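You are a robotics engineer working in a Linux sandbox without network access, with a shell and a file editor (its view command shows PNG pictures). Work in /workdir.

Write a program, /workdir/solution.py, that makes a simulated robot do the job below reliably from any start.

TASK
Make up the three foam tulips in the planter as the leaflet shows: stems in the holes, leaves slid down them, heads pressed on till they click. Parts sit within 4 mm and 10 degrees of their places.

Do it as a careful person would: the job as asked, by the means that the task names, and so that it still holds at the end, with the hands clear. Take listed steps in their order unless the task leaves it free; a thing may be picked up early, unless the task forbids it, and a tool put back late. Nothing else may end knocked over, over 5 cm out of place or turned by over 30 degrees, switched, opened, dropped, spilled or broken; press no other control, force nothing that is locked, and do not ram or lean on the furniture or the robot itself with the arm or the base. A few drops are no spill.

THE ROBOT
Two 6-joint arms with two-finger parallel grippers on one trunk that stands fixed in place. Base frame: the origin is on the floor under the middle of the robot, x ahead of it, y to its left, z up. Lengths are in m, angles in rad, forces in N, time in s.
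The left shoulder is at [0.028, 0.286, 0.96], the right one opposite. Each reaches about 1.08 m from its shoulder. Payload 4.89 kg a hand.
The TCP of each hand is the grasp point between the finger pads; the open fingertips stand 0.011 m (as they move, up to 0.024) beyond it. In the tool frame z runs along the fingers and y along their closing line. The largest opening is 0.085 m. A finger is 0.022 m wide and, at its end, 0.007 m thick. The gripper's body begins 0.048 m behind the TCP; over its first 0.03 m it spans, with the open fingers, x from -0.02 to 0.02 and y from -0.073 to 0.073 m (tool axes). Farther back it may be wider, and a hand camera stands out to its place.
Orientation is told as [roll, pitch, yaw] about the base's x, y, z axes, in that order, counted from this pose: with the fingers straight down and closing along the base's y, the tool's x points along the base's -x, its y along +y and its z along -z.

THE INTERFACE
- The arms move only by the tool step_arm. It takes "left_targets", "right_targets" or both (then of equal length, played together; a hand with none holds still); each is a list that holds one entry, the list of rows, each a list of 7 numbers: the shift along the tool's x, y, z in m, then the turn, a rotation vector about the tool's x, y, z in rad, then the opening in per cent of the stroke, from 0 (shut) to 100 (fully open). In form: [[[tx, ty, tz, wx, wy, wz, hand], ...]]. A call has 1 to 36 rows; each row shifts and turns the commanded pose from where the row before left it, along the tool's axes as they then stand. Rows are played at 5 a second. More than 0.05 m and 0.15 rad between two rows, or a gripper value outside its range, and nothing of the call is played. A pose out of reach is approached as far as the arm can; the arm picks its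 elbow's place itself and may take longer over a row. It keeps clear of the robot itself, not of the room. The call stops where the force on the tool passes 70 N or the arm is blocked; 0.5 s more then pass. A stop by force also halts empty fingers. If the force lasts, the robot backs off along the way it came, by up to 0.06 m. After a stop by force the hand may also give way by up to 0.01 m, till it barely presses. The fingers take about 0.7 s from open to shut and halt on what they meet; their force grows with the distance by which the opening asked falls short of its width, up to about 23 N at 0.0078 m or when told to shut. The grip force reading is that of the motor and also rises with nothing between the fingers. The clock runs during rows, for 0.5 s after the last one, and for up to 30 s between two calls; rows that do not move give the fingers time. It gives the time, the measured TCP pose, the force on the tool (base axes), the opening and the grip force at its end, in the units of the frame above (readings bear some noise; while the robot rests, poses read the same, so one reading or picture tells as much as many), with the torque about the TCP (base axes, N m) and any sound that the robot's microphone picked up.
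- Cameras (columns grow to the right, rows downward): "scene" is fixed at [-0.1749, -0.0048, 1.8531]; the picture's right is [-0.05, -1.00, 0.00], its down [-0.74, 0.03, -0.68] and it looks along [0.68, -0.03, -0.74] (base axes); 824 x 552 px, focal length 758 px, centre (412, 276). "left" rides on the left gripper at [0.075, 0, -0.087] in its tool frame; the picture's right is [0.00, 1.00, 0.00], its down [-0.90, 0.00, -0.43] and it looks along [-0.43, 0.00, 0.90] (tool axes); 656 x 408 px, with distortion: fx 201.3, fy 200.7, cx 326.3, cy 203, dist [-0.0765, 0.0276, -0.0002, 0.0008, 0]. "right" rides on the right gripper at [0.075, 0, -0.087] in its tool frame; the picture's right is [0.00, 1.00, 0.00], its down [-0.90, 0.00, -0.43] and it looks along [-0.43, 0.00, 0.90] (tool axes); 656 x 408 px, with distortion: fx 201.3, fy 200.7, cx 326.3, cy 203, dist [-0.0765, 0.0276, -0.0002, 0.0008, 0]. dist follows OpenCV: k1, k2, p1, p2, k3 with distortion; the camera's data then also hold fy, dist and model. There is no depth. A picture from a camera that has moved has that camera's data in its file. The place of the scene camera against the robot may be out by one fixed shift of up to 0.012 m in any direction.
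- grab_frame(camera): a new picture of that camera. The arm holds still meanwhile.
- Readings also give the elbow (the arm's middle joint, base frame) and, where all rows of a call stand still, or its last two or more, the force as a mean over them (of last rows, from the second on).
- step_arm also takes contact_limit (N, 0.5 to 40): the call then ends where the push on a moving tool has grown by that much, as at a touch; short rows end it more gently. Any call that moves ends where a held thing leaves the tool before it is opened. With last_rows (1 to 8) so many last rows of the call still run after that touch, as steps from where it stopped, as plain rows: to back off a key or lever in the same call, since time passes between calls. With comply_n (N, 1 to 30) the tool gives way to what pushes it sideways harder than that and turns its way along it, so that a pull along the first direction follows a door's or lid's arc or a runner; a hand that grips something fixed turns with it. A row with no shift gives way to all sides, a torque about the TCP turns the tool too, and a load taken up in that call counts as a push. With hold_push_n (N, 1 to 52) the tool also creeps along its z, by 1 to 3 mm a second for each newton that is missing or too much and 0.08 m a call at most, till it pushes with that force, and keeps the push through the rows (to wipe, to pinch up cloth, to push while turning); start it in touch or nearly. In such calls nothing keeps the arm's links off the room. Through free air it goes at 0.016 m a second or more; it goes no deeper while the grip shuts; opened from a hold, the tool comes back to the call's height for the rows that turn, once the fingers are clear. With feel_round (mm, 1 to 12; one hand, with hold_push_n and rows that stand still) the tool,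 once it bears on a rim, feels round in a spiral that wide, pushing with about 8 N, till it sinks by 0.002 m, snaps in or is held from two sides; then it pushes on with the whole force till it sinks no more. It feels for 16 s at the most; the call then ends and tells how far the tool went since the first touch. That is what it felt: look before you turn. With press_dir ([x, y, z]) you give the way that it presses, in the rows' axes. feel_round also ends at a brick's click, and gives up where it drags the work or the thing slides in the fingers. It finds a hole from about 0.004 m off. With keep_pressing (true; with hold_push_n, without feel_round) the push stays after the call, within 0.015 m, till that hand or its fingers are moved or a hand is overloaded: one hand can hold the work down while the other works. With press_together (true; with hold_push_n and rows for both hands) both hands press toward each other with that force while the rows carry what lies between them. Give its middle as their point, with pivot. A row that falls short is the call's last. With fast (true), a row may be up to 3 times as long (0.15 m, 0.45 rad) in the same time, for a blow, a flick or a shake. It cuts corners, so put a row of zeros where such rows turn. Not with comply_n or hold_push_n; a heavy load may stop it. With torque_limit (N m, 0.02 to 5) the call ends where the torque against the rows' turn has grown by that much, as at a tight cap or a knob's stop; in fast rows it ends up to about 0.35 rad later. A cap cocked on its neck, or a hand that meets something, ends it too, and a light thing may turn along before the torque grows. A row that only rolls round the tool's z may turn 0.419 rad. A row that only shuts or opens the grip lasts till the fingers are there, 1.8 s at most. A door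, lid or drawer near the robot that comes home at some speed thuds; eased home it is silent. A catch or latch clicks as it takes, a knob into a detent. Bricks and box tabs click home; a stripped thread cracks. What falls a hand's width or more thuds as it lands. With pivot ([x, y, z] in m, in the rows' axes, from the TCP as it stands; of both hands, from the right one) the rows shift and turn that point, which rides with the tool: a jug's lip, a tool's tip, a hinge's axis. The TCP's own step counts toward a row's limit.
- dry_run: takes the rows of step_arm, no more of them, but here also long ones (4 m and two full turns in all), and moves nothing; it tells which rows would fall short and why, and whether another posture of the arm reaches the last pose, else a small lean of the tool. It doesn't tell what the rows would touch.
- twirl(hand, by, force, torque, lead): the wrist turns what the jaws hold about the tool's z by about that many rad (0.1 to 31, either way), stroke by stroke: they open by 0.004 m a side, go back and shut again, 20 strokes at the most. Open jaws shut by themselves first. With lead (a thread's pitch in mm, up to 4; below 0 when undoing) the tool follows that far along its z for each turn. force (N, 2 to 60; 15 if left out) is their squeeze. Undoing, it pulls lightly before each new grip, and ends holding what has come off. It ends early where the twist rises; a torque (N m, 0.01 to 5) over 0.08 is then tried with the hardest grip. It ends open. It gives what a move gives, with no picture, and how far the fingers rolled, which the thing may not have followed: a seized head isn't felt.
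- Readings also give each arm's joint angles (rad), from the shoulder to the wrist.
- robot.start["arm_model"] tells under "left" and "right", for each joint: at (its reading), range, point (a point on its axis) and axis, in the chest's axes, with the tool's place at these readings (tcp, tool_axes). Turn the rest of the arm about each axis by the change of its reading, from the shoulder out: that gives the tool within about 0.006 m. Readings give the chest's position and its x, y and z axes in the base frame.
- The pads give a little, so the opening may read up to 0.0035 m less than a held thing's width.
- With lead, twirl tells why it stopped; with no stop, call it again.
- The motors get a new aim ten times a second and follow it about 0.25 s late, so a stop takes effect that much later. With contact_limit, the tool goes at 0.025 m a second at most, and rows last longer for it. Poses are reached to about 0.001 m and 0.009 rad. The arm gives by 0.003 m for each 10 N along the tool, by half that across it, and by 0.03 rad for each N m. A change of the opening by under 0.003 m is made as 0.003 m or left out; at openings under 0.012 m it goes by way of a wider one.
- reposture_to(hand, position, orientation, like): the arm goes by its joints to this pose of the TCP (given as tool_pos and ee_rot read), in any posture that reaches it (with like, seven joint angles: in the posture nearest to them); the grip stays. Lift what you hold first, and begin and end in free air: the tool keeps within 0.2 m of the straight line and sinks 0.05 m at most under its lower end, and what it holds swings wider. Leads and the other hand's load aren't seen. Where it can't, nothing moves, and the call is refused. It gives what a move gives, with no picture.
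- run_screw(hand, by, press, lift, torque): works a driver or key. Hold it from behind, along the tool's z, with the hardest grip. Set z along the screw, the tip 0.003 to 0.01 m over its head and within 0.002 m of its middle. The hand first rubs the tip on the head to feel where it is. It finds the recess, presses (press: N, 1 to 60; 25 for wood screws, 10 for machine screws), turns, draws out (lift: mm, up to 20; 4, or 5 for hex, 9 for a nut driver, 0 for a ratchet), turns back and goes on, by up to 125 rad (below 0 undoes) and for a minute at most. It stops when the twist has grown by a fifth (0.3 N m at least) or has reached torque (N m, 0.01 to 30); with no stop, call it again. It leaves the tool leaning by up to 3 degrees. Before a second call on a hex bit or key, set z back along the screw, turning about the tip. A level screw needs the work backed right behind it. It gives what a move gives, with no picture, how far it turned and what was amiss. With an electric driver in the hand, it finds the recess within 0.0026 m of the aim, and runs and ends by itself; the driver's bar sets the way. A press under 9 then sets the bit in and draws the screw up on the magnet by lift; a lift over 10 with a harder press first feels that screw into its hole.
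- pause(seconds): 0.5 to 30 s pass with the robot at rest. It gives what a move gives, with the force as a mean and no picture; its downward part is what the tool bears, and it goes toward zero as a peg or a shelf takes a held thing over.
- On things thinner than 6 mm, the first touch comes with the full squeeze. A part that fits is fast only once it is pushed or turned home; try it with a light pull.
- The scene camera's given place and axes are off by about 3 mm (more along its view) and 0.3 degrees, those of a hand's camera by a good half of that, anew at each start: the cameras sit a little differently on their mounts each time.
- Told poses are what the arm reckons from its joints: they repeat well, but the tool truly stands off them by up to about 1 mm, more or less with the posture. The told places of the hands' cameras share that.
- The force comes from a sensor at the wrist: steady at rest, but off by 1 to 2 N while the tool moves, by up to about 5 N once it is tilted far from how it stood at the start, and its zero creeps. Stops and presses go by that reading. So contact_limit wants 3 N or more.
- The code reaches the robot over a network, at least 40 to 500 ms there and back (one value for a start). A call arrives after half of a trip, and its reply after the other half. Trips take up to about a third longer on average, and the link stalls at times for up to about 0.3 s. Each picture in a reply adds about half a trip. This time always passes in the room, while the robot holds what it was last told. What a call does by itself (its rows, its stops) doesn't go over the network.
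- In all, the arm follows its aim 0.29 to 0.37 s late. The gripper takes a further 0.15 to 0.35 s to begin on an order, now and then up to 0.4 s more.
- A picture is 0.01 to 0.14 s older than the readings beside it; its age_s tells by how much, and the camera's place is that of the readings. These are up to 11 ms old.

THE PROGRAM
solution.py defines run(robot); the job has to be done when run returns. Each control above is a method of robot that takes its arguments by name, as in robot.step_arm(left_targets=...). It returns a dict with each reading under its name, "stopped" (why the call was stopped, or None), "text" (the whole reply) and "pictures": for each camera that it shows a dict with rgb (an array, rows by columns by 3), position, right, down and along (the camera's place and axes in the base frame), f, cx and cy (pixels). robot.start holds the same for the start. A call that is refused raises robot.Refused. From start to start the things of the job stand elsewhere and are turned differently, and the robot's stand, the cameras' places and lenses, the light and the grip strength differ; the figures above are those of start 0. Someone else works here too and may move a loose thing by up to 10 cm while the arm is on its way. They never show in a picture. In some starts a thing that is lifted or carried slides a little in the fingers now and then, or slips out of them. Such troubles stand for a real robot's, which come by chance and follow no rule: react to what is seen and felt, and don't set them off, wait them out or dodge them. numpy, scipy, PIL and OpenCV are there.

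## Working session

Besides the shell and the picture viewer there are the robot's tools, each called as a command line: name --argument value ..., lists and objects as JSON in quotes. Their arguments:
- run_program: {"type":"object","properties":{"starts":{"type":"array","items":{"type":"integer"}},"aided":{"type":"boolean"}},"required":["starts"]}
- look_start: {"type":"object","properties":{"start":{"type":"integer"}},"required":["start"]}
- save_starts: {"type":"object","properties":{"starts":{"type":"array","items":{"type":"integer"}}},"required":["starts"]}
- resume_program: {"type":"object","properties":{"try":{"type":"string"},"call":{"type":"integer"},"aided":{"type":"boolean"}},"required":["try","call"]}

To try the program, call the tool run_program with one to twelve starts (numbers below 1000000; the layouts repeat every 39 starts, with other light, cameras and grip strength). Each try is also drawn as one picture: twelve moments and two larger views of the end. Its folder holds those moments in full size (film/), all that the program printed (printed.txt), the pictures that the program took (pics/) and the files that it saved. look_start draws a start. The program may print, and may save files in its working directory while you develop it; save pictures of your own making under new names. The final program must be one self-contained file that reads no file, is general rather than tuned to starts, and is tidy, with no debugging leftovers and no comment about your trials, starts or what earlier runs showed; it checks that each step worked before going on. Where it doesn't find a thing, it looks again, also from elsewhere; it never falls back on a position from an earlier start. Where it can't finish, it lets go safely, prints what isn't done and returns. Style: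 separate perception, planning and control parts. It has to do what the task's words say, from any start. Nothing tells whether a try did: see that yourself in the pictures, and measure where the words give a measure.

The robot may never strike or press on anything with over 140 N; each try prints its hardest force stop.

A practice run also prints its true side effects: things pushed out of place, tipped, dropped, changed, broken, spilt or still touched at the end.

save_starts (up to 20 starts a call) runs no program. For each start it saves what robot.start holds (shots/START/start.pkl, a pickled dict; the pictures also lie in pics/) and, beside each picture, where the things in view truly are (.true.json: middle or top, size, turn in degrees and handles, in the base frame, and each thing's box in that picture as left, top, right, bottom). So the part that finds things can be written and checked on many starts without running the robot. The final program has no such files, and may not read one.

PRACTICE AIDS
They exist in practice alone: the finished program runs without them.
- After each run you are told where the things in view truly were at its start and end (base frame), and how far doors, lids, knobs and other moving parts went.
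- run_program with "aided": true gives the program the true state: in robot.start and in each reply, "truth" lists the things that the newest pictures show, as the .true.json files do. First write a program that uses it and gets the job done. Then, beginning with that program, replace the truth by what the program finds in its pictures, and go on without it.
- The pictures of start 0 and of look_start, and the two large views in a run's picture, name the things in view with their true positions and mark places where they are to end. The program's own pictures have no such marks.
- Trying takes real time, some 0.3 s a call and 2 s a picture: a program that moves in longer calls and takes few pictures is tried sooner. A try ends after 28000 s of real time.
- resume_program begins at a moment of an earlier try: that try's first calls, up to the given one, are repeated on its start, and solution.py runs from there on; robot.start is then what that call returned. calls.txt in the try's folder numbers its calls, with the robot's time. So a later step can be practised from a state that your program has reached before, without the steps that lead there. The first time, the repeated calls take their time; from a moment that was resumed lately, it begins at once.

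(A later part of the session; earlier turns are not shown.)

```bash
cd /workdir; cat src/3_perception.py | head -420
```

```text
# =============================================================================
# Perception
# =============================================================================

def band(value, low, high, soft):
    return ramp(value, low - soft, low) * ramp(value, high + soft, high)


# How well a pixel fits each colour, from 0 to 1. `red` and `blue` are the logarithms of R/G and B/G
# less those of the table top, and `light` is the brightness over that of the table top.
COLOURS = {
    'table': lambda red, blue, light: ramp(red - blue, 0.1, 0.04) * ramp(blue, -0.15, -0.08) * ramp(light, 0.35, 0.5),
    'soil': lambda red, blue, light: band(red, -0.14, 0.04, 0.07) * band(blue, -0.8, -0.48, 0.15),
    'green': lambda red, blue, light: ramp(red, -0.1, -0.2) * ramp(blue, -0.15, -0.35),
    'wood': lambda red, blue, light: band(red, 0.22, 0.55, 0.07) * band(blue, -0.6, -0.22, 0.07),
    'pink': lambda red, blue, light: ramp(red, 0.12, 0.2) * ramp(blue + 0.2 * red, -0.15, -0.08),
    'yellow': lambda red, blue, light: ramp(red, 0.02, 0.15) * ramp(blue, -0.6, -0.9),
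    'white': lambda red, blue, light: (band(red, 0.04, 0.15, 0.06) * band(blue, -0.32, -0.1, 0.06)
                                       * ramp(light, 0.2, 0.35)),
    'pale': lambda red, blue, light: (band(red, -0.07, 0.08, 0.06) * band(blue, -0.4, -0.14, 0.08)
                                      * ramp(light, 0.25, 0.5)),
}
LIGHT_COLOURS = ('table', 'white', 'pale')
CROSS = cv2.getStructuringElement(cv2.MORPH_CROSS, (3, 3))


class Camera:
    """What is learnt of one camera: how it truly sits on its mount, and its colour cast."""

    def __init__(self):
        self.seat = np.eye(4)
        self.cast = np.array([-0.05, 0.05])


class View:
    """One picture, freed of lens distortion. `hand` is the gripper that shows in it, if any."""

    def __init__(self, picture, camera, hand=None):
        self.camera, self.hand = camera, hand
        self.told = told_pose(picture)
        self.focal = np.array([picture['f'], picture.get('fy', picture['f'])])
        self.centre = np.array([picture['cx'], picture['cy']])
        self.rgb = np.asarray(picture['rgb'], np.float32)
        self.size = self.rgb.shape[1::-1]
        self.inside = np.ones(self.rgb.shape[:2], np.float32)
        if picture.get('dist') is not None:
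            lens = np.array([[self.focal[0], 0, self.centre[0]], [0, self.focal[1], self.centre[1]], [0, 0, 1]])
            maps = cv2.initUndistortRectifyMap(lens, np.asarray(picture['dist'], float), None, lens, self.size,
                                               cv2.CV_32FC1)
            self.rgb = cv2.remap(self.rgb, *maps, cv2.INTER_CUBIC).clip(0, 255)
            self.inside = cv2.remap(self.inside, *maps, cv2.INTER_NEAREST)
        smooth = cv2.GaussianBlur(self.rgb, (0, 0), 0.6) + 6
        self.chroma = np.log(smooth[..., ::2] / smooth[..., 1:2])
        self.light = smooth.max(-1) / np.percentile(smooth[..., 1], 75)
        self.glare = ramp(smooth[..., 1], 238, 254)
        self.colour_maps = {}

    @property
    def place(self):
        return self.told @ self.camera.seat

    def project(self, points):
        """The pixels of points in the base frame; those behind the camera land far outside."""
        place = self.place
        local = (points - origin(place)) @ place[:3, :3]
        return local[..., :2] / np.maximum(local[..., 2:], 3 * MM) * self.focal + self.centre

    def rays(self, pixels):
        flat = (pixels - self.centre) / self.focal
        return np.concatenate([flat, np.ones_like(flat[..., :1])], -1) @ self.place[:3, :3].T

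    def colour(self, name):
        key = (name, *self.camera.cast)
        if key not in self.colour_maps:
            red, blue = np.moveaxis(self.chroma - self.camera.cast.astype(np.float32), -1, 0)
            fits = COLOURS[name](red, blue, self.light)
            if name in LIGHT_COLOURS:
                fits += (0.5 - fits) * self.glare
            self.colour_maps[key] = fits * self.inside
        return self.colour_maps[key]

    def cover(self, things):
        """1 where these things show in the picture, with a small margin."""
        mask = np.zeros(self.size[::-1], np.uint8)
        for thing in things:
            for corners in thing.shape.corners:
                points = apply(thing.place, corners)
                if ((points - origin(self.place)) @ axis(self.place)).max() > 25 * MM:
                    pixels = self.project(points).clip(-2e4, 2e4).round().astype(np.int32)
                    cv2.fillConvexPoly(mask, cv2.convexHull(pixels), 1)
        return cv2.dilate(mask, np.ones((3, 3))).astype(np.float32)

    def clear(self):
        """1 where the picture shows the room and not the own hand."""
        return self.inside * (1 - self.cover([self.hand] if self.hand else []))

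    def hides(self, points, things):
        """Which of the points lie behind the own hand or one of the things."""
        eye = origin(self.place)
        rays = points - eye
        hidden = np.zeros(len(points), bool)
        for thing in [*things, *([self.hand] if self.hand else [])]:
            nearest = np.clip(rays @ (thing.middle - eye) / (rays * rays).sum(1), 0, 1)[:, None] * rays + eye
            if len(points) and norm(nearest - thing.middle).min() < thing.shape.radius:
                local = inv(thing.place)
                hits = thing.shape.hits(apply(local, eye[None])[0], rays @ local[:3, :3].T)
                hidden |= ((hits > 0) & (hits < 0.995)).any(1)
        return hidden


def told_pose(picture):
    place = pose(picture['position'])
    place[:3, :3] = np.column_stack([picture['right'], picture['down'], picture['along']])
    return place


def sample(image, pixels):
    """The image's values at a 2-D array of pixels; 0 outside."""
    return cv2.remap(image, pixels.clip(-1e4, 1e4).astype(np.float32), None, cv2.INTER_LINEAR)


# --- Large things, found on maps of a level plane ------------------------------------------------

class Grid:
    """A level grid of points about a pose, onto which pictures are laid."""

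    def __init__(self, place, reach, cell):
        self.place, self.cell = place, cell
        self.half = round(reach / cell)
        steps = np.arange(-self.half, self.half + 1) * cell
        self.points = apply(place, np.stack([*np.meshgrid(steps, steps), np.zeros((len(steps),) * 2)], -1))

    def votes(self, views, colour, ignore=()):
        """For each view and cell: 1 if it has the colour, -1 if not, 0 if it is not seen."""
        votes = []
        for view in views:
            seen = view.clear * (1 - view.cover(ignore))
            votes.append(sample((2 * view.colour(colour) - 1) * seen, view.project(self.points)))
        return np.array(votes)

    def best_rectangle(self, evidence, size, border, turns):
        """The pose of the rectangle with most evidence in it and least around it, and its score."""
        inner, outer = [tuple(2 * round((side / 2 + more) / self.cell) + 1 for side in size) for more in (0, border)]
        best = (-np.inf, None)
        for turn in turns:
            matrix = cv2.getRotationMatrix2D((self.half, self.half), turn / DEG, 1)
            turned = cv2.warpAffine(evidence, matrix, evidence.shape)
            within, total = [cv2.boxFilter(turned, -1, k, normalize=False, borderType=cv2.BORDER_CONSTANT)
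                             for k in (inner, outer)]
            _, score, _, cell = cv2.minMaxLoc((2 * within - total) / np.prod(outer))
            if score > best[0]:
                best = (score, self.place @ spin(turn) @ pose([*(np.array(cell) - self.half) * self.cell, 0]))
        return best[1], best[0]


def find_planter(views, near, reach, ignore=()):
    """The planter's pose but for a half turn, from its soil, or None."""
    grid = Grid(pose([*near[:2], TABLE_TOP + SOIL_HEIGHT]), reach, 3 * MM)
    votes = grid.votes(views, 'soil', ignore)
    evidence = (votes.sum(0) / np.maximum(np.abs(votes).sum(0), min(len(views), 2)) + 0.6).astype(np.float32)
    place, score = grid.best_rectangle(evidence, (0.155, 0.065), 12 * MM, np.arange(0, 180, 3) * DEG)
    return (rise(-SOIL_HEIGHT) @ place, score)


def learn_cast(views, middle, reach):
    """Takes each camera's colour cast from the table top, the bluest wide surface about `middle`."""
    grid = Grid(pose([*middle[:2], TABLE_TOP]), reach, 4 * MM)
    for camera in {view.camera for view in views}:
        found = []
        for view in (view for view in views if view.camera is camera):
            pixels = view.project(grid.points)
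            usable = sample(view.clear * band(view.light, 0.6, 3, 0.01) * (1 - view.glare), pixels) > 0.99
            found.append(sample(cv2.blur(view.chroma, (3, 3)), pixels)[usable])
        found = np.vstack(found)
        if len(found) > 1500:
            blueness = found[:, 1] - found[:, 0]
            camera.cast = np.median(found[(blueness > np.percentile(blueness, 65)) & (found[:, 1] > -0.1)], axis=0)


def find_table(views, planter):
    """The pose of the table top, with y toward the wall behind it."""
    grid = Grid(pose([*origin(planter)[:2], TABLE_TOP]), 0.9, 6 * MM)
    votes = grid.votes(views, 'table')
    evidence = np.where(votes > 0, votes, 0.4 * votes).sum(0).clip(-0.5, 1)
    place, score = grid.best_rectangle(evidence, TABLE_SIZE, 50 * MM, np.arange(0, 180, 1) * DEG)
    return (place if place[:3, 1] @ origin(place) > 0 else place @ spin(np.pi)), score


def find_leaflet(views, table):
    """The leaflet's pose: it stands along the wall, where its panel best covers the table."""
    across, up = np.meshgrid(np.arange(-0.24, 0.241, 0.008), np.arange(-0.024, 0.12, 0.008))
    panel = (np.abs(across) < 0.21) & (up > 0)
    probes = np.stack([across, np.where(up > 0, up / 2, up), np.maximum(up, 0) * 0.866], -1).reshape(-1, 3)
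    shifts = np.array([(x, y, 0) for x in np.arange(-0.26, 0.26, 0.005) for y in np.arange(-0.06, 0.07, 0.005)])
    score = 0
    for view in views:
        seen = sample((view.colour('table') - 0.5) * view.clear, view.project(apply(table @ pose(shifts), probes)))
        score = score + seen @ np.where(panel.ravel(), -1, 1)
    return table @ pose(shifts[np.argmax(score)])


def find_holders(views, table, ignore):
    """The stem rack and the boards."""
    holders = []
    for name, shape, size, height in [('rack', RACK, (0.168, 0.056), 32 * MM)] + [('board', BOARD, (0.168, 0.07), 10 * MM)] * 2:
        grid = Grid(table @ rise(height), 0.52, 3 * MM)
        votes = grid.votes(views, 'wood', [*ignore, *holders])
        evidence = (votes.sum(0) / np.maximum(np.abs(votes).sum(0), 1) + 0.3).astype(np.float32)
        place, score = grid.best_rectangle(evidence, size, 6 * MM, np.arange(0, 180, 2) * DEG)
        holders.append(Thing(name, shape, rise(-height) @ place))
    return holders


# --- Exact poses, from outlines ------------------------------------------------------------------

def outline(view, shape, place, others):
    """Points on the shape's visible colour borders, their outward normals in the picture and their colours."""
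    points, normals, pieces = [], [], []
    for piece, corners in enumerate(shape.corners):
        corners = apply(place, corners)
        pixels = view.project(corners).clip(-2e3, 2e3)
        ring = cv2.convexHull(pixels.astype(np.float32), returnPoints=False).ravel()
        ring = np.append(ring, ring[0])
        sides = np.diff(pixels[ring], axis=0)
        lengths = np.append(0, np.cumsum(norm(sides)))
        marks = np.arange(0.7, lengths[-1], 1.5 + lengths[-1] / 150)
        side = sides[np.searchsorted(lengths, marks) - 1]
        points.append(np.column_stack([np.interp(marks, lengths, corners[ring, k]) for k in range(3)]))
        normals.append(side[:, ::-1] * (1, -1) / norm(side)[:, None])
        pieces.append(np.full(len(marks), piece))
    points, normals, pieces = map(np.concatenate, (points, normals, pieces))
    pixels, local, colours = view.project(points), inv(place), shape.colours[pieces]
    eye = apply(local, origin(view.place)[None])[0]
    keep = ((pixels > 4) & (pixels < np.subtract(view.size, 5))).all(1)
    for offset in (-0.3, 0.8):
        hits = shape.hits(eye, view.rays(pixels + offset * normals) @ local[:3, :3].T)
        same = np.isfinite(hits.min(1)) & (shape.colours[hits.argmin(1)] == colours)
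        keep &= same if offset < 0 else ~same
    keep[keep] = ~view.hides(points[keep], others)
    return points[keep], normals[keep], colours[keep]


def find_edges(view, pixels, normals, colours, reach):
    """For each outline point, how far along its normal the picture's edge lies, and how sure that is."""
    steps = np.arange(-2 * reach - 6, 2 * reach + 7) / 2
    lines = pixels[:, None] + steps[:, None] * normals[:, None]
    rgb = sample(view.rgb, lines)
    own = np.zeros(lines.shape[:2], np.float32)
    for colour in set(colours):
        own[colours == colour] = sample(view.colour(colour), lines[colours == colour])

    def shifted(values, by):
        return values[:, 6 + by:values.shape[1] - 6 + by]

    before, slope, after = [norm(shifted(rgb, k + 1) - shifted(rgb, k - 1)) for k in (-1, 0, 1)]
    within = np.maximum(shifted(own, -2), np.maximum(shifted(own, -3), shifted(own, -4)))
    beyond = (shifted(own, 3) + shifted(own, 5)) / 2
    contrast = slope / (shifted(rgb, 0).mean(-1) + 30)
    sure = contrast / (contrast + 0.06) * (0.15 + 0.85 * within) * (1 - 0.75 * beyond)
    sure *= (slope >= before) & (slope > after)
    best = np.arange(len(pixels)), np.argmax(sure / (1 + (steps[6:-6] / reach) ** 2), axis=1)
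    bend = np.maximum(2 * slope - before - after, 1e-6)[best]
    return steps[6:-6][best[1]] + np.clip((after - before)[best] / (4 * bend), -0.3, 0.3), sure[best]


def fit(shape, place, views, freedom, frame=None, others=(), reach=6):
    """Moves a pose till the shape's outline lies on the pictures' edges.

    `freedom` holds how far it may plausibly shift along and turn about the axes of `frame`, and `reach`
    how many pixels it may be out. Returns the pose and the share of its outline that was found.
    """
    frame = pose(origin(place)) if frame is None else frame
    freedom, change = np.asarray(freedom, float), np.zeros(6)
    for slack in (reach, reach * 0.7, max(reach / 3, 3), 3, 2, 2):
        now = frame @ pose(change[:3], change[3:]) @ inv(frame) @ place
        matrix, vector = np.eye(6), -change / freedom
        found, total = 0, 0
        for view in views:
            points, normals, colours = outline(view, shape, now, others)
            if len(points) < 6:
                continue
            pixels = view.project(points)
            miss, sure = find_edges(view, pixels, normals, colours, int(np.ceil(slack)))
            moves = [np.broadcast_to(a, points.shape) for a in frame[:3, :3].T]
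            moves += [np.cross(a, points - origin(frame)) for a in frame[:3, :3].T]
            slopes = np.column_stack([((view.project(points + 1e-5 * move) - pixels) * normals).sum(1) * 1e5
                                      for move in moves]) * freedom
            blur = np.hypot(0.5, 0.4 * MM * view.focal[0] / norm(points - origin(view.place)))
            weight = sure ** 2 / (1 + (miss / (blur * slack / 2)) ** 2) / blur ** 2 * min(0.6, 40 / len(points))
            # An outline that is too wide or too narrow all round says nothing of the pose.
            evenly = weight / (weight.sum() + 4)
            matrix += (slopes.T * weight) @ (slopes - evenly @ slopes)
            vector += (slopes.T * weight) @ (miss - evenly @ miss)
            found += (ramp(sure, 0.1, 0.35) * ramp(np.abs(miss) / blur, 2.5, 1.5)).sum()
            total += len(points)
        change += np.linalg.solve(matrix, vector) * freedom
    return frame @ pose(change[:3], change[3:]) @ inv(frame) @ place, found / (total + 8)


# --- The planter ---------------------------------------------------------------------------------

def hole_pose(planter, hole):
    """The mouth of a hole, counted from 0 to 2."""
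    return planter @ pose([(hole - 1) * HOLE_SPACING, 0, SOIL_HEIGHT])


def find_hole(view, mouth, others):
    """The middle of the dark spot of an empty hole near the pose `mouth`, or None."""
    grid = Grid(mouth @ rise(-2 * MM), 12 * MM, 0.3 * MM)
    pixels = view.project(grid.points)
    if sample(view.clear, pixels).min() < 0.5 or view.hides(origin(mouth @ rise(4 * MM))[None], others)[0]:
        return None
    green = sample(view.rgb[..., 1], pixels)
    dark = 1 - green / max(np.median(green), 1)
    smooth = cv2.GaussianBlur(dark, (0, 0), 5)
    _, depth, _, cell = cv2.minMaxLoc(smooth)
    spot = grid.points[cell[::-1]]
    for _ in range(3):
        weight = ramp(dark, 0.4 * depth, 0.8 * depth) * (norm(grid.points - spot) < 5.5 * MM)
        spot = np.tensordot(weight, grid.points, 2) / weight.sum() if weight.any() else spot
    radius = np.sqrt(weight.sum() / np.pi) * grid.cell
    return spot if depth > 0.3 and 2 * MM < radius < 5 * MM and norm(spot - origin(mouth)) < 9 * MM else None


def fit_planter(views, planter, others):
    return fit(SOIL, planter, views, [8 * MM, 8 * MM, 1e-5, 1e-5, 1e-5, 0.1], others=others)


def calibrate(views, planter, marks):
    """Finds how a hand's camera sits from marks on the planter, and returns the planter's pose.

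    `marks` holds (view, point in the planter's frame, pixel where it shows).
    """
    camera = views[0].camera
    spread = np.array([2 * MM] * 3 + [0.2 * DEG] * 3 + [20 * MM, 20 * MM, 0.5 * MM, 0.1])

    def unpack(values):
        values = values * spread
        camera.seat = pose(values[:3], values[3:6])
        return planter @ pose(values[6:9], values[9] * Z)

    def misfit(values):
        place = unpack(values)
        return np.concatenate([(view.project(apply(place, point[None])[0]) - pixel) / 0.3
                               for view, point, pixel in marks] + [values])

    result = least_squares(misfit, np.zeros(10), loss='soft_l1')
    return unpack(result.x), np.median(np.abs(result.fun[:-10])) * 0.3


def hole_marks(views, planter, others):
    marks = []
    for view in views:
        here, _ = fit_planter([view], planter, others)
        for hole in range(3):
            spot = find_hole(view, hole_pose(here, hole), others)
            if spot is not None:
                marks.append((view, origin(hole_pose(rise(-2 * MM), hole)), view.project(spot)))
    return marks


def print_on_side(views, planter, others):
    """How much red print shows on the planter's front side, or None if no view shows that side well."""
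    along, up = np.meshgrid(np.arange(-0.065, 0.065, 0.001), np.arange(0.012, 0.048, 0.001))
    side = apply(planter, np.stack([along, np.full_like(along, -0.0375), up], -1))
    best, amount = 500, None
    for view in views:
        pixels = view.project(side)
        seen = sample(view.clear * (1 - view.cover(others)), pixels) > 0.99
        corners = pixels[[0, 0, -1, -1], [0, -1, -1, 0]].astype(np.float32)
        area = cv2.contourArea(corners) * seen.mean()
        if (origin(view.place) - side[0, 0]) @ planter[:3, 1] < 0 and seen.mean() > 0.4 and area > best:
            red = sample(view.chroma[..., 0], pixels)
            best, amount = area, np.percentile((red - cv2.blur(red, (21, 1)))[seen], 92)
    return amount


# --- Loose parts ---------------------------------------------------------------------------------

@functools.cache
def probes(shape):
    """Points spread through a part's body, by colour."""
    rng = np.random.default_rng(0)
    found = {}
    for colour in dict.fromkeys(shape.colours):
        hulls = [hull for hull, own in zip(shape.hulls, shape.colours) if own == colour]
        areas = np.array([hull.area for hull in hulls])
        points = []
        for hull in rng.choice(hulls, 400, p=areas / areas.sum()):
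            corners = hull.points[rng.choice(len(hull.points), 3, replace=False)]
            points.append(0.85 * rng.dirichlet([0.5] * 3) @ corners + 0.15 * hull.points.mean(0))
        points, chosen = np.array(points), [0]
        while len(chosen) < 6 + 30 * areas.sum() / sum(hull.area for hull in shape.hulls):
            chosen.append(np.argmax(norm(points[:, None] - points[chosen]).min(1)))
        found[colour] = points[chosen]
    return found


class Search:
    """Looks for one kind of part in a set of views, leaving aside what the `known` things explain."""

    def __init__(self, shape, views, known, table):
        self.shape, self.views, self.table = shape, views, table
        self.rng = np.random.default_rng(0)
        self.probes = probes(shape)
        self.main = max(self.probes, key=lambda colour: len(self.probes[colour]))
        self.leave_aside(known)

    def leave_aside(self, known):
        self.maps = [self._evidence(view, known) for view in self.views]

    def _evidence(self, view, known):
        """For each colour a map: above 0 where the part may show, below 0 where it cannot, else 0."""
        alike = [thing for thing in known if {'cream', self.main} & set(thing.shape.colours)]
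        telling = view.clear * (1 - view.cover(alike))
        if self.main != 'green':
            telling *= cv2.erode(view.cover([self.table]), np.ones((7, 7)))
        bare = 1 - view.cover(known)
        maps = {}
```

```bash
cd /workdir; sed -n 420,611p src/3_perception.py
```

```text
        maps = {}
        for colour in self.probes:
            # A small piece may be hidden by the main one, whose colour is thus no evidence against it.
            fits = 2 * np.maximum(cv2.dilate(view.colour(colour), CROSS), 0.5 * view.colour(self.main)) - 1
            maps[colour] = fits * telling * np.where(fits > 0, 1, bare)
        return maps

    def votes(self, places):
        """The evidence at each probe in each view, as an array of poses by views by probes."""
        return np.concatenate([np.stack([sample(maps[colour], view.project(apply(places, points)))
                                         for view, maps in zip(self.views, self.maps)], 1)
                               for colour, points in self.probes.items()], 2)

    def score(self, places):
        return self.votes(places).mean(2).sum(1)

    def support(self, place):
        """The share of the evidence that speaks for a pose."""
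        votes = self.votes(place[None])
        return votes.clip(0).sum() / (np.abs(votes).sum() + 5)

    def guesses(self, turns, heights):
        """Poses with these turns and heights of the lowest point, each put under a pixel of the part's colour."""
        points = self.probes[self.main]
        seeds = [(origin(view.place), view.rays(np.argwhere(maps[self.main] > 0.4)[:, ::-1]))
                 for view, maps in zip(self.views, self.maps)]
        eyes = np.concatenate([np.tile(eye, (len(rays), 1)) for eye, rays in seeds])
        rays = np.concatenate([rays for _, rays in seeds])
        eyes, rays = eyes[rays[:, 2] < -0.2], rays[rays[:, 2] < -0.2]
        if not len(rays):
            return turns[:0]
        pick = self.rng.choice(len(rays), len(turns))
        probe = np.einsum('nij,nj->ni', turns[:, :3, :3], self.rng.choice(points, len(turns)))
        foot = heights - (turns[:, 2, :3] @ np.vstack(self.shape.corners).T).min(1)
        hit = eyes[pick] + rays[pick] * ((foot + probe[:, 2] - eyes[pick, 2]) / rays[pick, 2])[:, None]
        return pose(hit - probe) @ turns

    def improve(self, places, freedom):
        """Shakes each pose about its middle, ever more gently, keeping what scores better."""
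        middle = pose(self.shape.middle)
        for scale in (1, 1, 0.7, 0.5, 0.35, 0.25):
            change = self.rng.normal(size=(len(places), 40, 6)) * freedom * scale
            change[:, 0] = 0
            centres = pose(origin(places @ middle))[:, None]
            tries = centres @ pose(change[..., :3], change[..., 3:]) @ inv(centres) @ places[:, None]
            scores = self.score(tries.reshape(-1, 4, 4)).reshape(len(places), -1)
            places = tries[np.arange(len(places)), scores.argmax(1)]
        return places, scores.max(1)

    def candidates(self, allowed):
        """The best poses, standing or lying, whose middles pass the test `allowed`."""
        count, rng, found = 12000, self.rng, []
        yaws, rolls = spin(rng.uniform(0, 2 * np.pi, count)), spin(rng.normal(90, 35, count) * DEG)
        for turns, heights, freedom in (
                (yaws, rng.uniform(0, 12 * MM, count), [3 * MM, 3 * MM, 3 * MM, 0, 0, 0.3]),
                (yaws @ lean(rng.normal(88, 12, count) * DEG) @ rolls, rng.exponential(8 * MM, count),
                 [3 * MM, 3 * MM, 3 * MM, 0.15, 0.15, 0.15])):
            places = self.guesses(turns, TABLE_TOP + heights)
            places = places[allowed(origin(places @ pose(self.shape.middle)))]
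            if len(places):
                places = places[np.argsort(-self.score(places))]
                places, scores = self.improve(self._spread(places[:600], 12 * MM, 30), np.array(freedom))
                found += list(self._spread(places[np.argsort(-scores)], 25 * MM, 4))
        return found

    def _spread(self, places, apart, most):
        feet, kept = origin(places), []
        for i, foot in enumerate(feet):
            if len(kept) < most and all(norm(foot - feet[k]) > apart for k in kept):
                kept.append(i)
        return places[kept]


def settle(shape, place, views, others):
    """The exact pose of a loose part that is near `place`, and the share of its outline found."""
    if tilt(place) > 12 * DEG:
        frame = pose(origin(place @ pose(shape.middle)))
        place, quality = fit(shape, place, views, [8 * MM, 8 * MM, 4 * MM, 0.2, 0.2, 0.3], frame, others)
        if tilt(place) > 20 * DEG:
            return place, quality
    upright = at(origin(place), spin(heading(place)))
    return fit(shape, upright, views, [8 * MM, 8 * MM, 4 * MM, 1 * DEG, 1 * DEG, 0.3], others=others)


def is_possible(part, others):
    """Whether a part rests on something and lies within nothing."""
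    cloud = part.cloud
    gaps = {other: other.shape.distance(apply(inv(other.place), cloud)) for other in others}
    borne = any(gap.min() < 4 * MM for other, gap in gaps.items() if other.name not in PARTS)
    within = any((gap < (2 if other.name in PARTS else -1) * MM).mean() > 0.3 for other, gap in gaps.items())
    lowest = cloud[:, 2].min() - TABLE_TOP
    return lowest > -5 * MM and (lowest < 5 * MM or borne) and not within


def find_parts(name, views, known, table, allowed, most):
    """Up to `most` parts of one kind on the table, leaving aside the `known` things. Doubtful ones come last."""
    shape, found, fits = PARTS[name], [], []
    search = Search(shape, views, known, table)
    for least in (0.6, 0.6, 0.6, 0.5, 0.38):
        if len(found) < most:
            fits += [settle(shape, place, views, known + found)
                     for place in search.candidates(allowed) if search.support(place) > 0.5]
        while len(found) < most:
            fits = [entry for entry in fits if is_possible(Thing(name, shape, entry[0]), known + found)]
            ratings = [quality * search.support(place) for place, quality in fits]
            if max(ratings, default=0) < least:
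                break
            found.append(Thing(name, shape, fits[np.argmax(ratings)][0]))
            log('  cand', name, least, max(ratings), found[-1]) #DEBUG
            search.leave_aside(known + found)
    return found


def presence(view, thing, others):
    """The share of a thing that shows in its own colours where it is believed to be; None if it is hardly in view."""
    colours, points = list(probes(thing.shape)), max(probes(thing.shape).values(), key=len)
    if thing.shape is PLANTER:
        colours, points = ['soil'], SOIL.cloud[::12] * (0.9, 0.8, 1)
    points = apply(thing.place, points)
    pixels = view.project(points)[None]
    seen = (sample(view.clear, pixels)[0] > 0.99) & (norm(points - origin(view.place)) < 0.45)
    seen[seen] = ~view.hides(points[seen], others)
    if seen.mean() < 0.3:
        return None
    fits = cv2.dilate(np.max([view.colour(colour) for colour in colours], axis=0), np.ones((5, 5)))
    return (sample(fits, pixels)[0][seen] > 0.5).mean()


# --- Parts in the hand and in the planter --------------------------------------------------------

def fit_held(view, part, play, along=0.1 * MM):
    """The pose of a part in the fingers. One picture says little of how far away it is, so that is kept."""
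    frame, sight = pose(origin(part.place)), origin(part.place) - origin(view.place)
    frame[:3, :3] = Rotation.align_vectors([sight], [Z])[0].as_matrix()
    return fit(part.shape, part.place, [view], [2 * MM, 2 * MM, along, play, play, play], frame, reach=8)


class Slide:
    """Tells from a part's silhouette how far it has slid and turned in the fingers."""

    def __init__(self, view, part, others):
        self.view, self.part = view, part
        main = max(probes(part.shape).items(), key=lambda entry: len(entry[1]))[0]
        self.pieces = [corners for corners, colour in zip(part.shape.corners, part.shape.colours) if colour == main]
        alike = view.cover([thing for thing in others if {'cream', main} & set(thing.shape.colours)])
        fits = 2 * view.colour(main) - 1
        evidence = np.where(fits > 0, fits * (1 - alike * view.clear), fits * view.clear * ramp(view.light, 0.15, 0.3))
        self.corner = (view.centre - (90, 130)).astype(int)
        self.evidence = evidence[self.corner[1]:, self.corner[0]:][:290, :180].astype(np.float32)
        self.area = self.silhouettes(part.place[None])[0].sum() + 1

    def silhouettes(self, places):
        masks = np.zeros((len(places), *self.evidence.shape), np.uint8)
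        for corners in self.pieces:
            pixels = (self.view.project(apply(places, corners)) - self.corner).clip(-1e3, 1e3)
            for mask, points in zip(masks, (8 * pixels).round().astype(np.int32)):
                cv2.fillConvexPoly(mask, cv2.convexHull(points), 1, shift=3)
        return masks

    def scores(self, places):
        return np.array([self.evidence[mask > 0].sum() for mask in self.silhouettes(places)]) / self.area

    def best(self):
        """The likeliest pose, if the part has slid down or turned about the middle of the pads."""
        rng, pads = np.random.default_rng(0), self.view.hand.place @ rise(8 * MM)
        turns = {'stem': (0.3, 2, 0.3), 'leaf': (8, 8, 14)}.get(self.part.name, (3, 3, 3))
        spread = np.array([14 * MM, 1.5 * MM, 1.5 * MM if self.part.name == 'leaf' else 0.3 * MM, *np.multiply(turns, DEG)])
        down = pads[:3, :3].T @ -Z * (1, 0, 1)
        moves = np.array([down / norm(down), np.cross(Y, down / norm(down)), Y])
        mean, scale = np.array([0.7, 0, 0, 0, 0, 0]), np.eye(6)
        for _ in range(8):
            draws = np.vstack([mean, rng.multivariate_normal(mean, scale, 150)])
            change = draws * spread
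            places = pads @ pose(change[:, :3] @ moves, change[:, 3:]) @ inv(pads) @ self.part.place
            order = np.argsort(0.01 * (draws ** 2).sum(1) - self.scores(places))[:20]
            mean, scale = draws[order[:8]].mean(0), 0.8 * np.cov(draws[order].T) + 0.25 * scale
        return places[order[0]]


def fit_planted(views, part, mouth, others):
    """The pose of a part in the planter: a stem leans a little in its hole, and a leaf turns and slides on it."""
    if part.name != 'leaf':
        freedom = [0.5 * MM, 0.5 * MM, 0.4 * MM, 2 * DEG, 2 * DEG, 1e-5]
        return fit(part.shape, part.place, views, freedom, mouth @ rise(-18 * MM), others, reach=8)
    freedom, best = [0.7 * MM, 0.7 * MM, 2 * MM, 1 * DEG, 1 * DEG, 10 * DEG], (None, -1)
    for turn in np.array([0, -12, 12, -25, 25, -40, 40, -55, 55, -72, 72, 90]) * DEG:
        if best[1] < 0.78:
            best = max(best, fit(part.shape, part.place @ spin(turn), views, freedom, mouth, others, reach=8),
                       key=lambda entry: entry[1])
    return best
```

```bash
cd /workdir; cat src/4_planning.py src/5_control.py
```

```text
# =============================================================================
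# Planning
# =============================================================================

ROOMY = 20 * MM          # clearances are not measured beyond this
HOVER = 25 * MM          # how far over its socket a part is lined up
EYE = np.array([75, 0, -87]) * MM
TRUNK = Shape([('robot', box((-170, 180), (-560, 560), (0, 810))), ('robot', box((-140, -40), (-40, 40), (0, 1900)))])


@dataclass(frozen=True)
class Grip:
    """How a kind of part is held."""
    heights: tuple   # of the grasp point over the part's foot
    width: float     # of the part there
    opening: float   # of the fingers as they come and go
    squeeze: float   # the opening asked for to carry it


GRIPS = {'stem': Grip((116 * MM, 100 * MM), 6 * MM, 24 * MM, 0),
         'leaf': Grip((25 * MM, 31 * MM, 14 * MM), 17 * MM, 31 * MM, 0),
         **dict.fromkeys(HEADS, Grip((35 * MM,), 34 * MM, 47 * MM, 29 * MM))}


class Bench:
    """Where everything is believed to be."""

    def __init__(self, table, leaflet, planter):
        self.table = Thing('table', TABLE, table)
        self.leaflet = Thing('leaflet', LEAFLET, leaflet)
        self.planter = Thing('planter', PLANTER, planter)
        self.holders, self.loose = [], []
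        self.fitted = {}
        self.surveyed = False

    def things(self, but=()):
        every = [self.leaflet, self.planter, *self.holders, *self.loose, *self.fitted.values()]
        return [thing for thing in every if thing not in but]

    def move_planter(self, place):
        for part in self.fitted.values():
            part.place = place @ inv(self.planter.place) @ part.place
        self.planter.place = place

    def on_table(self, points):
        return (np.abs(apply(inv(self.table.place), points)[:, :2]) < np.array(TABLE_SIZE) / 2).all(1)

    def seat(self, name, hole):
        """Where a part belongs."""
        mouth = hole_pose(self.planter.place, hole)
        if name == 'leaf':
            return mouth @ spin(LEAF_TURN)
        return mouth @ rise(-HOLE_DEPTHS[hole] + (0 if name == 'stem' else STEM_LENGTH - HEAD_SOCKET))

    def socket(self, name, hole):
        """The pose at which a part's foot enters, and how far in it is to be brought."""
        if name == 'stem':
            return hole_pose(self.planter.place, hole), HOLE_DEPTHS[hole]
        stem = self.fitted['stem', hole].place @ rise(STEM_LENGTH)
        return stem @ spin(heading(self.seat(name, hole)) - heading(stem)), 28 * MM if name == 'leaf' else HEAD_SOCKET


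class ArmModel:
    """One arm's joints and links."""

    def __init__(self, start, side):
        model = start['arm_model'][side]
        chest, tool = pose(start['chest position']), pose(model['tcp'])
        chest[:3, :3], tool[:3, :3] = np.transpose(start['chest axes']), np.transpose(model['tool_axes'])
        self.used = norm(model['axis']) > 0.5
        self.rest, self.limits = np.array(model['at'])[self.used], np.array(model['range'])[self.used]
        self.points = apply(chest, np.array(model['point'])[self.used])
        self.axes = (np.array(model['axis']) @ chest[:3, :3].T)[self.used]
        self.axes /= norm(self.axes)[:, None]
        self.tool = chest @ tool
        base, shoulder, elbow, wrist, knuckle, flange = self.points
        centre = flange + self.axes[5] * ((knuckle - flange) @ self.axes[5])
        links = [(0, base - 0.12 * Z, base, 2, 0.08), (1, shoulder, elbow + shoulder - base, 6, 0.075),
                 (2, elbow, wrist, 6, 0.062), (3, wrist, knuckle, 3, 0.062), (4, knuckle, centre, 2, 0.066)]
        self.ball_links = np.concatenate([[link] * count for link, _, _, count, _ in links])
        self.ball_points = np.concatenate([np.linspace(a, b, count) for _, a, b, count, _ in links])
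        self.ball_radii = np.concatenate([[radius] * count for _, _, _, count, radius in links])
        self.parked = np.array([-np.sign(base[1]) * 100 * DEG, -0.25, 0.9, 0.65, np.pi / 2, 0])

    def motions(self, joints):
        moves = pose(self.points, self.axes * (joints - self.rest)[..., None]) @ pose(-self.points)
        for j in range(1, 6):
            moves[:, j] = moves[:, j - 1] @ moves[:, j]
        return moves

    def tools(self, joints):
        return self.motions(joints)[:, 5] @ self.tool

    def balls(self, joints):
        """The middles of the balls that stand for the links."""
        moves = self.motions(joints)[:, self.ball_links]
        return np.einsum('nbij,bj->nbi', moves[..., :3, :3], self.ball_points) + origin(moves)

    def solve(self, tools, joints=None):
        """Joint angles for tool poses, elbow up, and the strain of each posture (inf if out of reach)."""
        fresh = joints is None
        if fresh:
            out = origin(tools) - 0.24 * axis(tools) - self.points[0]
            joints = np.tile([0, 0.3, 1.5, 1.8, np.pi / 2, 0], (len(tools), 1))
            joints[:, 0] = np.arctan2(out[:, 1], out[:, 0])
            twist = inv(self.tools(joints)) @ tools
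            joints[:, 5] = np.arctan2(twist[:, 1, 0] - twist[:, 0, 1], twist[:, 0, 0] + twist[:, 1, 1])
        for _ in range(18 if fresh else 10):
            moves = self.motions(joints)
            now = moves[:, 5] @ self.tool
            axes = np.einsum('njab,jb->nja', moves[..., :3, :3], self.axes)
            points = np.einsum('njab,jb->nja', moves[..., :3, :3], self.points) + origin(moves)
            error = np.hstack([origin(tools) - origin(now), 0.3 * turn_of(tools @ inv(now))])
            slopes = np.concatenate([np.cross(axes, origin(now)[:, None] - points), 0.3 * axes], 2)
            step = np.linalg.solve(slopes @ slopes.transpose(0, 2, 1) + 3e-4 * np.eye(6), slopes @ error[..., None])[..., 0]
            joints = joints + step / np.maximum(1, 2 * np.abs(step).max(1, keepdims=True))
            joints[:, 2] = joints[:, 2].clip(0.2)
        if fresh:
            joints[:, 5] = wrap(joints[:, 5])
        slack = np.minimum(joints - self.limits[:, 0], self.limits[:, 1] - joints).min(1)
        strain = 3 * (ramp(joints[:, 2], 0.8, 0.25) + ramp(np.sin(joints[:, 4]), 0.6, 0.25) + ramp(slack, 0.35, 0.05))
        reached = (norm(error) < 1 * MM) & (slack > 0.04) & (np.sin(joints[:, 4]) > 0.2)
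        return joints, np.where(reached, strain, np.inf)


@dataclass
class Plan:
    cost: float
    part: Thing
    hole: int
    grasp: np.ndarray   # the tool's pose as it takes the part
    turn: float         # how the part is turned about its socket's axis


class Planner:
    """Finds poses and routes for one arm that keep clear of the bench, the wall and the rest of the robot."""

    def __init__(self, arm, other, bench):
        self.arm, self.other, self.bench, self.model = arm, other, bench, arm.model

    def clearance(self, tools, joints, gap, close=(), load=None):
        """The room that is left about the hand and arm at each pose.

        The hand is meant to come near to the things in `close`; `load` is a part in the tool frame.
        """
        bench, hand, radii = self.bench, gripper(gap), self.model.ball_radii
        corners, balls = apply(tools, np.vstack(hand.corners)), self.model.balls(joints)
        floor = TABLE_TOP - 8 * MM if bench.surveyed else TABLE_TOP + 0.16
        room = [corners[..., 2].min(1) - floor, (balls[:, 8:, 2] - radii[8:]).min(1) - TABLE_TOP - 20 * MM]
        for direction, bound in ((1, TABLE_SIZE[1] / 2 - 35 * MM), (0, TABLE_SIZE[0] / 2 + 0.1)):
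            along = inv(bench.table.place)[direction]
            room += [bound - along[3] - (corners @ along[:3]).max(1), bound - along[3] - (balls @ along[:3] + radii).max(1)]
        room.append(TRUNK.distance(corners.reshape(-1, 3)).reshape(len(tools), -1).min(1) - 10 * MM)
        room.append((TRUNK.distance(balls[:, 8:].reshape(-1, 3)).reshape(len(tools), -1) - radii[8:]).min(1))

        others = np.vstack([self.other.model.balls(self.other.joints[None])[0], apply(self.other.tool, np.outer([-0.03, -0.12], Z))])
        other_radii = np.append(radii, [0.085, 0.105]) + 20 * MM
        room.append((norm(balls[:, :, None] - others) - radii[:, None] - other_radii).min((1, 2)))

        things = bench.things()
        clouds = [thing.cloud for thing in things]
        points = np.vstack(clouds)
        margins = np.repeat([-6 * MM if thing in close else 8 * MM if thing is bench.leaflet else 0 for thing in things],
                            [len(cloud) for cloud in clouds])
        tree = cKDTree(points)
        room.append((tree.query(balls, distance_upper_bound=0.15)[0] - radii).min(1) - 10 * MM)
        if load is not None:
            carried = apply(tools @ load.place, load.shape.cloud[::3])
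            room += [tree.query(carried, distance_upper_bound=ROOMY)[0].min(1), carried[..., 2].min(1) - floor]
        room = np.minimum(np.min(room, axis=0), ROOMY)

        bounds = np.vstack(hand.corners)
        low, high = bounds.min(0) - ROOMY, bounds.max(0) + ROOMY
        for i in np.flatnonzero(room > 0):
            local = apply(inv(tools[i]), np.vstack([points, others, balls[i, :12]]))
            size = np.concatenate([margins, other_radii, radii[:12]])
            near = ((local > low - size[:, None]) & (local < high + size[:, None])).all(1)
            if near.any():
                room[i] = min(room[i], (hand.distance(local[near]) - size[near]).min())
        return room

    def rate(self, tools, stages, close=()):
        """The cost of working at each tool pose. A stage is (shift in the base frame, way back along the tool, gap)."""
        joints, cost = self.model.solve(tools)
        cost += 0.15 * np.abs(joints - self.arm.joints)[:, 5]
        room = np.full(len(tools), ROOMY)
        for shift, back, gap in stages:
            live = np.flatnonzero(np.isfinite(cost) & (room > 0))
            if len(live):
                moved = pose(shift) @ tools[live] @ rise(-back)
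                there, strain = self.model.solve(moved, joints[live])
                cost[live] += np.where(np.isfinite(strain), 0, np.inf)
                room[live] = np.minimum(room[live], self.clearance(moved, there, gap, close))
        return np.where(room > 0, cost + 12 * ramp(room, 11 * MM, 0) ** 2, np.inf)

    def grasps(self, part):
        """Tool poses that take hold of a part, best first, as (cost, pose, kind of grasp)."""
        grip, lying = GRIPS[part.name], tilt(part.place) > 25 * DEG
        upright = part.place
        if part.name == 'leaf':
            turns = np.array([0, 180, 90, 270, 75, 105, 255, 285][:8 if lying else 2]) * DEG
        else:
            turns = np.arange(0, 360, 15) * DEG
            upright = upright @ spin(np.arctan2(-upright[2, 1], -upright[2, 0]) if lying else 0)
        slants = np.array([40, 50, 60, 70, 80] if lying else [0, 15, 30, 45, 55]) * DEG
        turn, slant, height = np.array(list(itertools.product(turns, slants, grip.heights))).T
        inset = np.where(slant > 35 * DEG, 9 * MM, 17 * MM)
        tools = upright @ rise(height) @ spin(turn) @ lean(-slant) @ DOWN @ rise(inset - fingertip(grip.width))
        pads = np.vstack(gripper(grip.opening).corners[:2]) + (fingertip(grip.width) - fingertip(grip.opening)) * Z
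        tools = rise((TABLE_TOP + 1 * MM - apply(tools, pads)[..., 2].min(1)).clip(0)) @ tools

        spine = apply(inv(tools) @ upright @ rise(height), np.outer(np.arange(-20, 20) * MM, Z))
        bite = ((np.abs(spine[..., 0]) < 11 * MM) & (spine[..., 2] < fingertip(grip.width))).sum(1) * MM
        downward = tilt(tools @ DOWN)
        keep = (bite > 7 * MM) & (downward < 58 * DEG) & (np.abs(tools[:, 2, 1]) < 0.35)
        if part.name == 'leaf':
            keep &= (height < 20 * MM) == (slant > 35 * DEG)
        if not keep.any():
            return []
        stages = [(0 * Z, back * MM, grip.opening) for back in (0, 15, 35, 70)] + [(0.06 * Z, 0, grip.width)]
        cost = self.rate(tools[keep], stages, [part])
        cost += (slant / (20 * DEG) + 2 * ramp(bite, 16 * MM, 6 * MM) + 5 * np.abs(tools[:, 2, 1])
                 + 0.3 * (height != grip.heights[0]))[keep]
        kinds = list(zip(slant[keep], height[keep], turn[keep] % np.pi * (part.name == 'leaf')))
        return [(cost[i], tools[keep][i], kinds[i]) for i in np.argsort(cost) if np.isfinite(cost[i])]

    def placing(self, part, held, hole):
        """The best turn about its socket for a part that is held like this, as (cost, turn)."""
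        socket, depth = self.bench.socket(part.name, hole)
        turns = np.arange(0, 360, 180 if part.name == 'leaf' else 15) * DEG
        opening = release_opening(part.name, held)
        stages = [(0 * Z, 0, opening), (0 * Z, 20 * MM, opening), (0 * Z, 50 * MM, opening),
                  (depth * Z, 0, GRIPS[part.name].width), ((depth + HOVER) * Z, 0, GRIPS[part.name].width)]
        tools = socket @ rise(-depth) @ spin(turns) @ inv(held)
        close = [self.bench.fitted.get(('stem', hole))]
        loose, self.bench.loose = self.bench.loose, [other for other in self.bench.loose if other is not part]
        cost = self.rate(tools, stages, close)
        self.bench.loose = loose
        return cost.min(), turns[cost.argmin()]

    def plan(self, part, holes):
        """The best way to bring a part to one of the holes, or None."""
        best, placings = None, {}
        for cost, grasp, kind in self.grasps(part):
            if best and cost > best.cost - 0.5:
                break
            if kind not in placings:
                placings[kind] = None
                for hole in holes:
                    more, turn = self.placing(part, inv(grasp) @ part.place, hole)
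                    if np.isfinite(more) and (best is None or cost + more < best.cost - 0.5):
                        best = Plan(cost + more, part, hole, grasp, turn)
        return best

    def viewpoints(self, target, distance, toward, facing=None):
        """Tool poses whose camera looks at `target` about in the direction `toward`, best first."""
        turn, slant, far = np.array(list(itertools.product(np.arange(0, 360, 15) * DEG, np.arange(-15, 50, 10) * DEG,
                                                           (1, 1.25)))).T
        sight = np.array([-0.25, 0, 0.968])
        tools = pose(target) @ spin(turn) @ lean(-slant) @ DOWN @ pose(-EYE - np.outer(distance * far, sight))
        cost = np.arccos((tools[:, :3, :3] @ sight @ toward / norm(toward)).clip(-1, 1)) / (8 * DEG) + 6 * (far - 1)
        if facing is not None:
            cost += np.abs(wrap(turn - facing)) / (25 * DEG)
        cost += self.rate(tools, [(0 * Z, 0, self.arm.gap), (0 * Z, -20 * MM, self.arm.gap)])
        return [tools[i] for i in np.argsort(cost)[:5] if np.isfinite(cost[i])]

    def route(self, goal, load=None, joints=None):
        """Legs of tool poses that lead to `goal`: up, across and down. None if there is no way."""
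        start, first = self.arm.tool, self.arm.joints
        last = self.model.solve(goal[None])[0][0] if joints is None else joints
        ends = np.array([start, goal])
        need = min(12 * MM, self.clearance(ends, np.array([first, last]), self.arm.gap, load=load).min() - 2 * MM)
        for level, straight in itertools.product(TABLE_TOP + np.array([0, 15, 19, 23, 27, 31, 35, 40, 48]) / 100, (True, False)):
            raised = rise((level - ends[:, 2, 3]).clip(0)) @ ends
            (begin, end), strain = self.model.solve(raised, np.array([first, last]))
            if not np.isfinite(strain[raised[:, 2, 3] > ends[:, 2, 3]]).all():
                continue
            count = int(max(norm(origin(raised[1]) - origin(raised[0])) / 0.02, np.abs(end - begin).max() / 0.07)) + 2
            seeds = np.linspace(begin, end, count)
            across = self.model.tools(seeds)
            if straight:
                across = at(np.linspace(*origin(raised), count), across)
            across[[0, -1]] = raised
            up, down = between(start, raised[0], 8), between(raised[1], goal, 8)
            path = np.concatenate([up, across, down])
            seeds = np.concatenate([np.linspace(first, begin, 8), seeds, np.linspace(end, last, 8)])
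            found, strain = self.model.solve(path, seeds)
            smooth = np.isfinite(strain[9:-9]).all() and np.abs(np.diff(found, axis=0)).max() < 0.3
            if smooth and self.clearance(path, found, self.arm.gap, load=load).min() > need:
                return [up, across, down]
        return None


def release_opening(name, held):
    """A leaf that is held across its blades falls only through fingers that open wider than they are."""
    across = name == 'leaf' and abs(held[1, 0]) > 0.5
    return 70 * MM if across else GRIPS[name].opening


# =============================================================================
# Control
# =============================================================================

class Setback(Exception):
    """Something did not go as planned."""


class Arm:
    """One arm with its gripper and its camera."""

    def __init__(self, robot, side):
        self.robot, self.side = robot, side
        self.model, self.camera = ArmModel(robot.start, side), Camera()
        self.opening = STROKE
        self.calibrated = False
        self.sounds = ''
        self.read(robot.start)

    def read(self, reply):
        turn = Rotation.from_euler('xyz', reply[f'{self.side}_ee_rot']).as_rotvec()
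        self.tool = pose(reply[f'{self.side}_tool_pos'], turn) @ DOWN
        self.joints = np.array(reply[f'{self.side}_joint angles'])[self.model.used]
        self.gap = reply[f'{self.side}_finger_gap']
        self.force = np.array(reply[f'{self.side}_wrist_force'])
        self.sounds += str(reply.get('heard') or '')

    def play(self, poses, **options):
        """Leads the tool through poses, one a row. Returns why it stopped early, or None."""
        for first in range(0, len(poses), 36):
            part = poses[first:first + 36]
            steps = inv(np.concatenate([[self.tool], part[:-1]])) @ part
            rows = np.column_stack([origin(steps), turn_of(steps), np.full(len(steps), 100 * self.opening / STROKE)])
            try:
                reply = self.robot.step_arm(**{f'{self.side}_targets': [rows.tolist()]}, **options)
            except self.robot.Refused as refusal:
                raise Setback(f'a move was refused: {refusal}') from refusal
            self.read(reply)
            log_move(self, part[-1], reply, len(part), options) #DEBUG
            if reply['stopped']:
                return reply['stopped']
        return None

    def follow(self, legs, step=45 * MM):
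        """Moves through free air along legs of poses, slowing at the corners."""
        rows, here = [], self.tool
        for leg in legs:
            rows.append(paced(np.concatenate([[here], leg]), step, 0.135, eased=True))
            here = leg[-1]
        stopped = self.play(np.concatenate([*rows, [here]]))
        if stopped or norm(origin(self.tool) - origin(here)) > 10 * MM:
            raise Setback(f'the {self.side} arm did not get through: {stopped}')

    def move(self, goal):
        self.follow([goal[None]], 25 * MM)

    def line_up(self, goal, tip):
        """Moves to a pose till the point `tip` of the tool frame is just where it should be."""
        for _ in range(3):
            self.move(goal)
            if norm((apply(self.tool, tip[None]) - apply(goal, tip[None]))[0, :2]) < 0.6 * MM:
                break

    def feel(self, goal, limit, step=2 * MM):
        """Moves slowly toward a pose till the push has grown by `limit`. Returns whether it was stopped."""
        return bool(self.play(paced(np.array([self.tool, goal]), step, 0.03), contact_limit=limit))

    def grip(self, opening):
        if opening != self.opening:
            self.opening = opening
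            self.play(np.array([self.tool] * 2))

    def view(self, picture):
        return View(picture, self.camera, Thing('hand', gripper(self.gap), self.tool))

    def look(self):
        return self.view(self.robot.grab_frame(camera=self.side)['pictures'][self.side])
```

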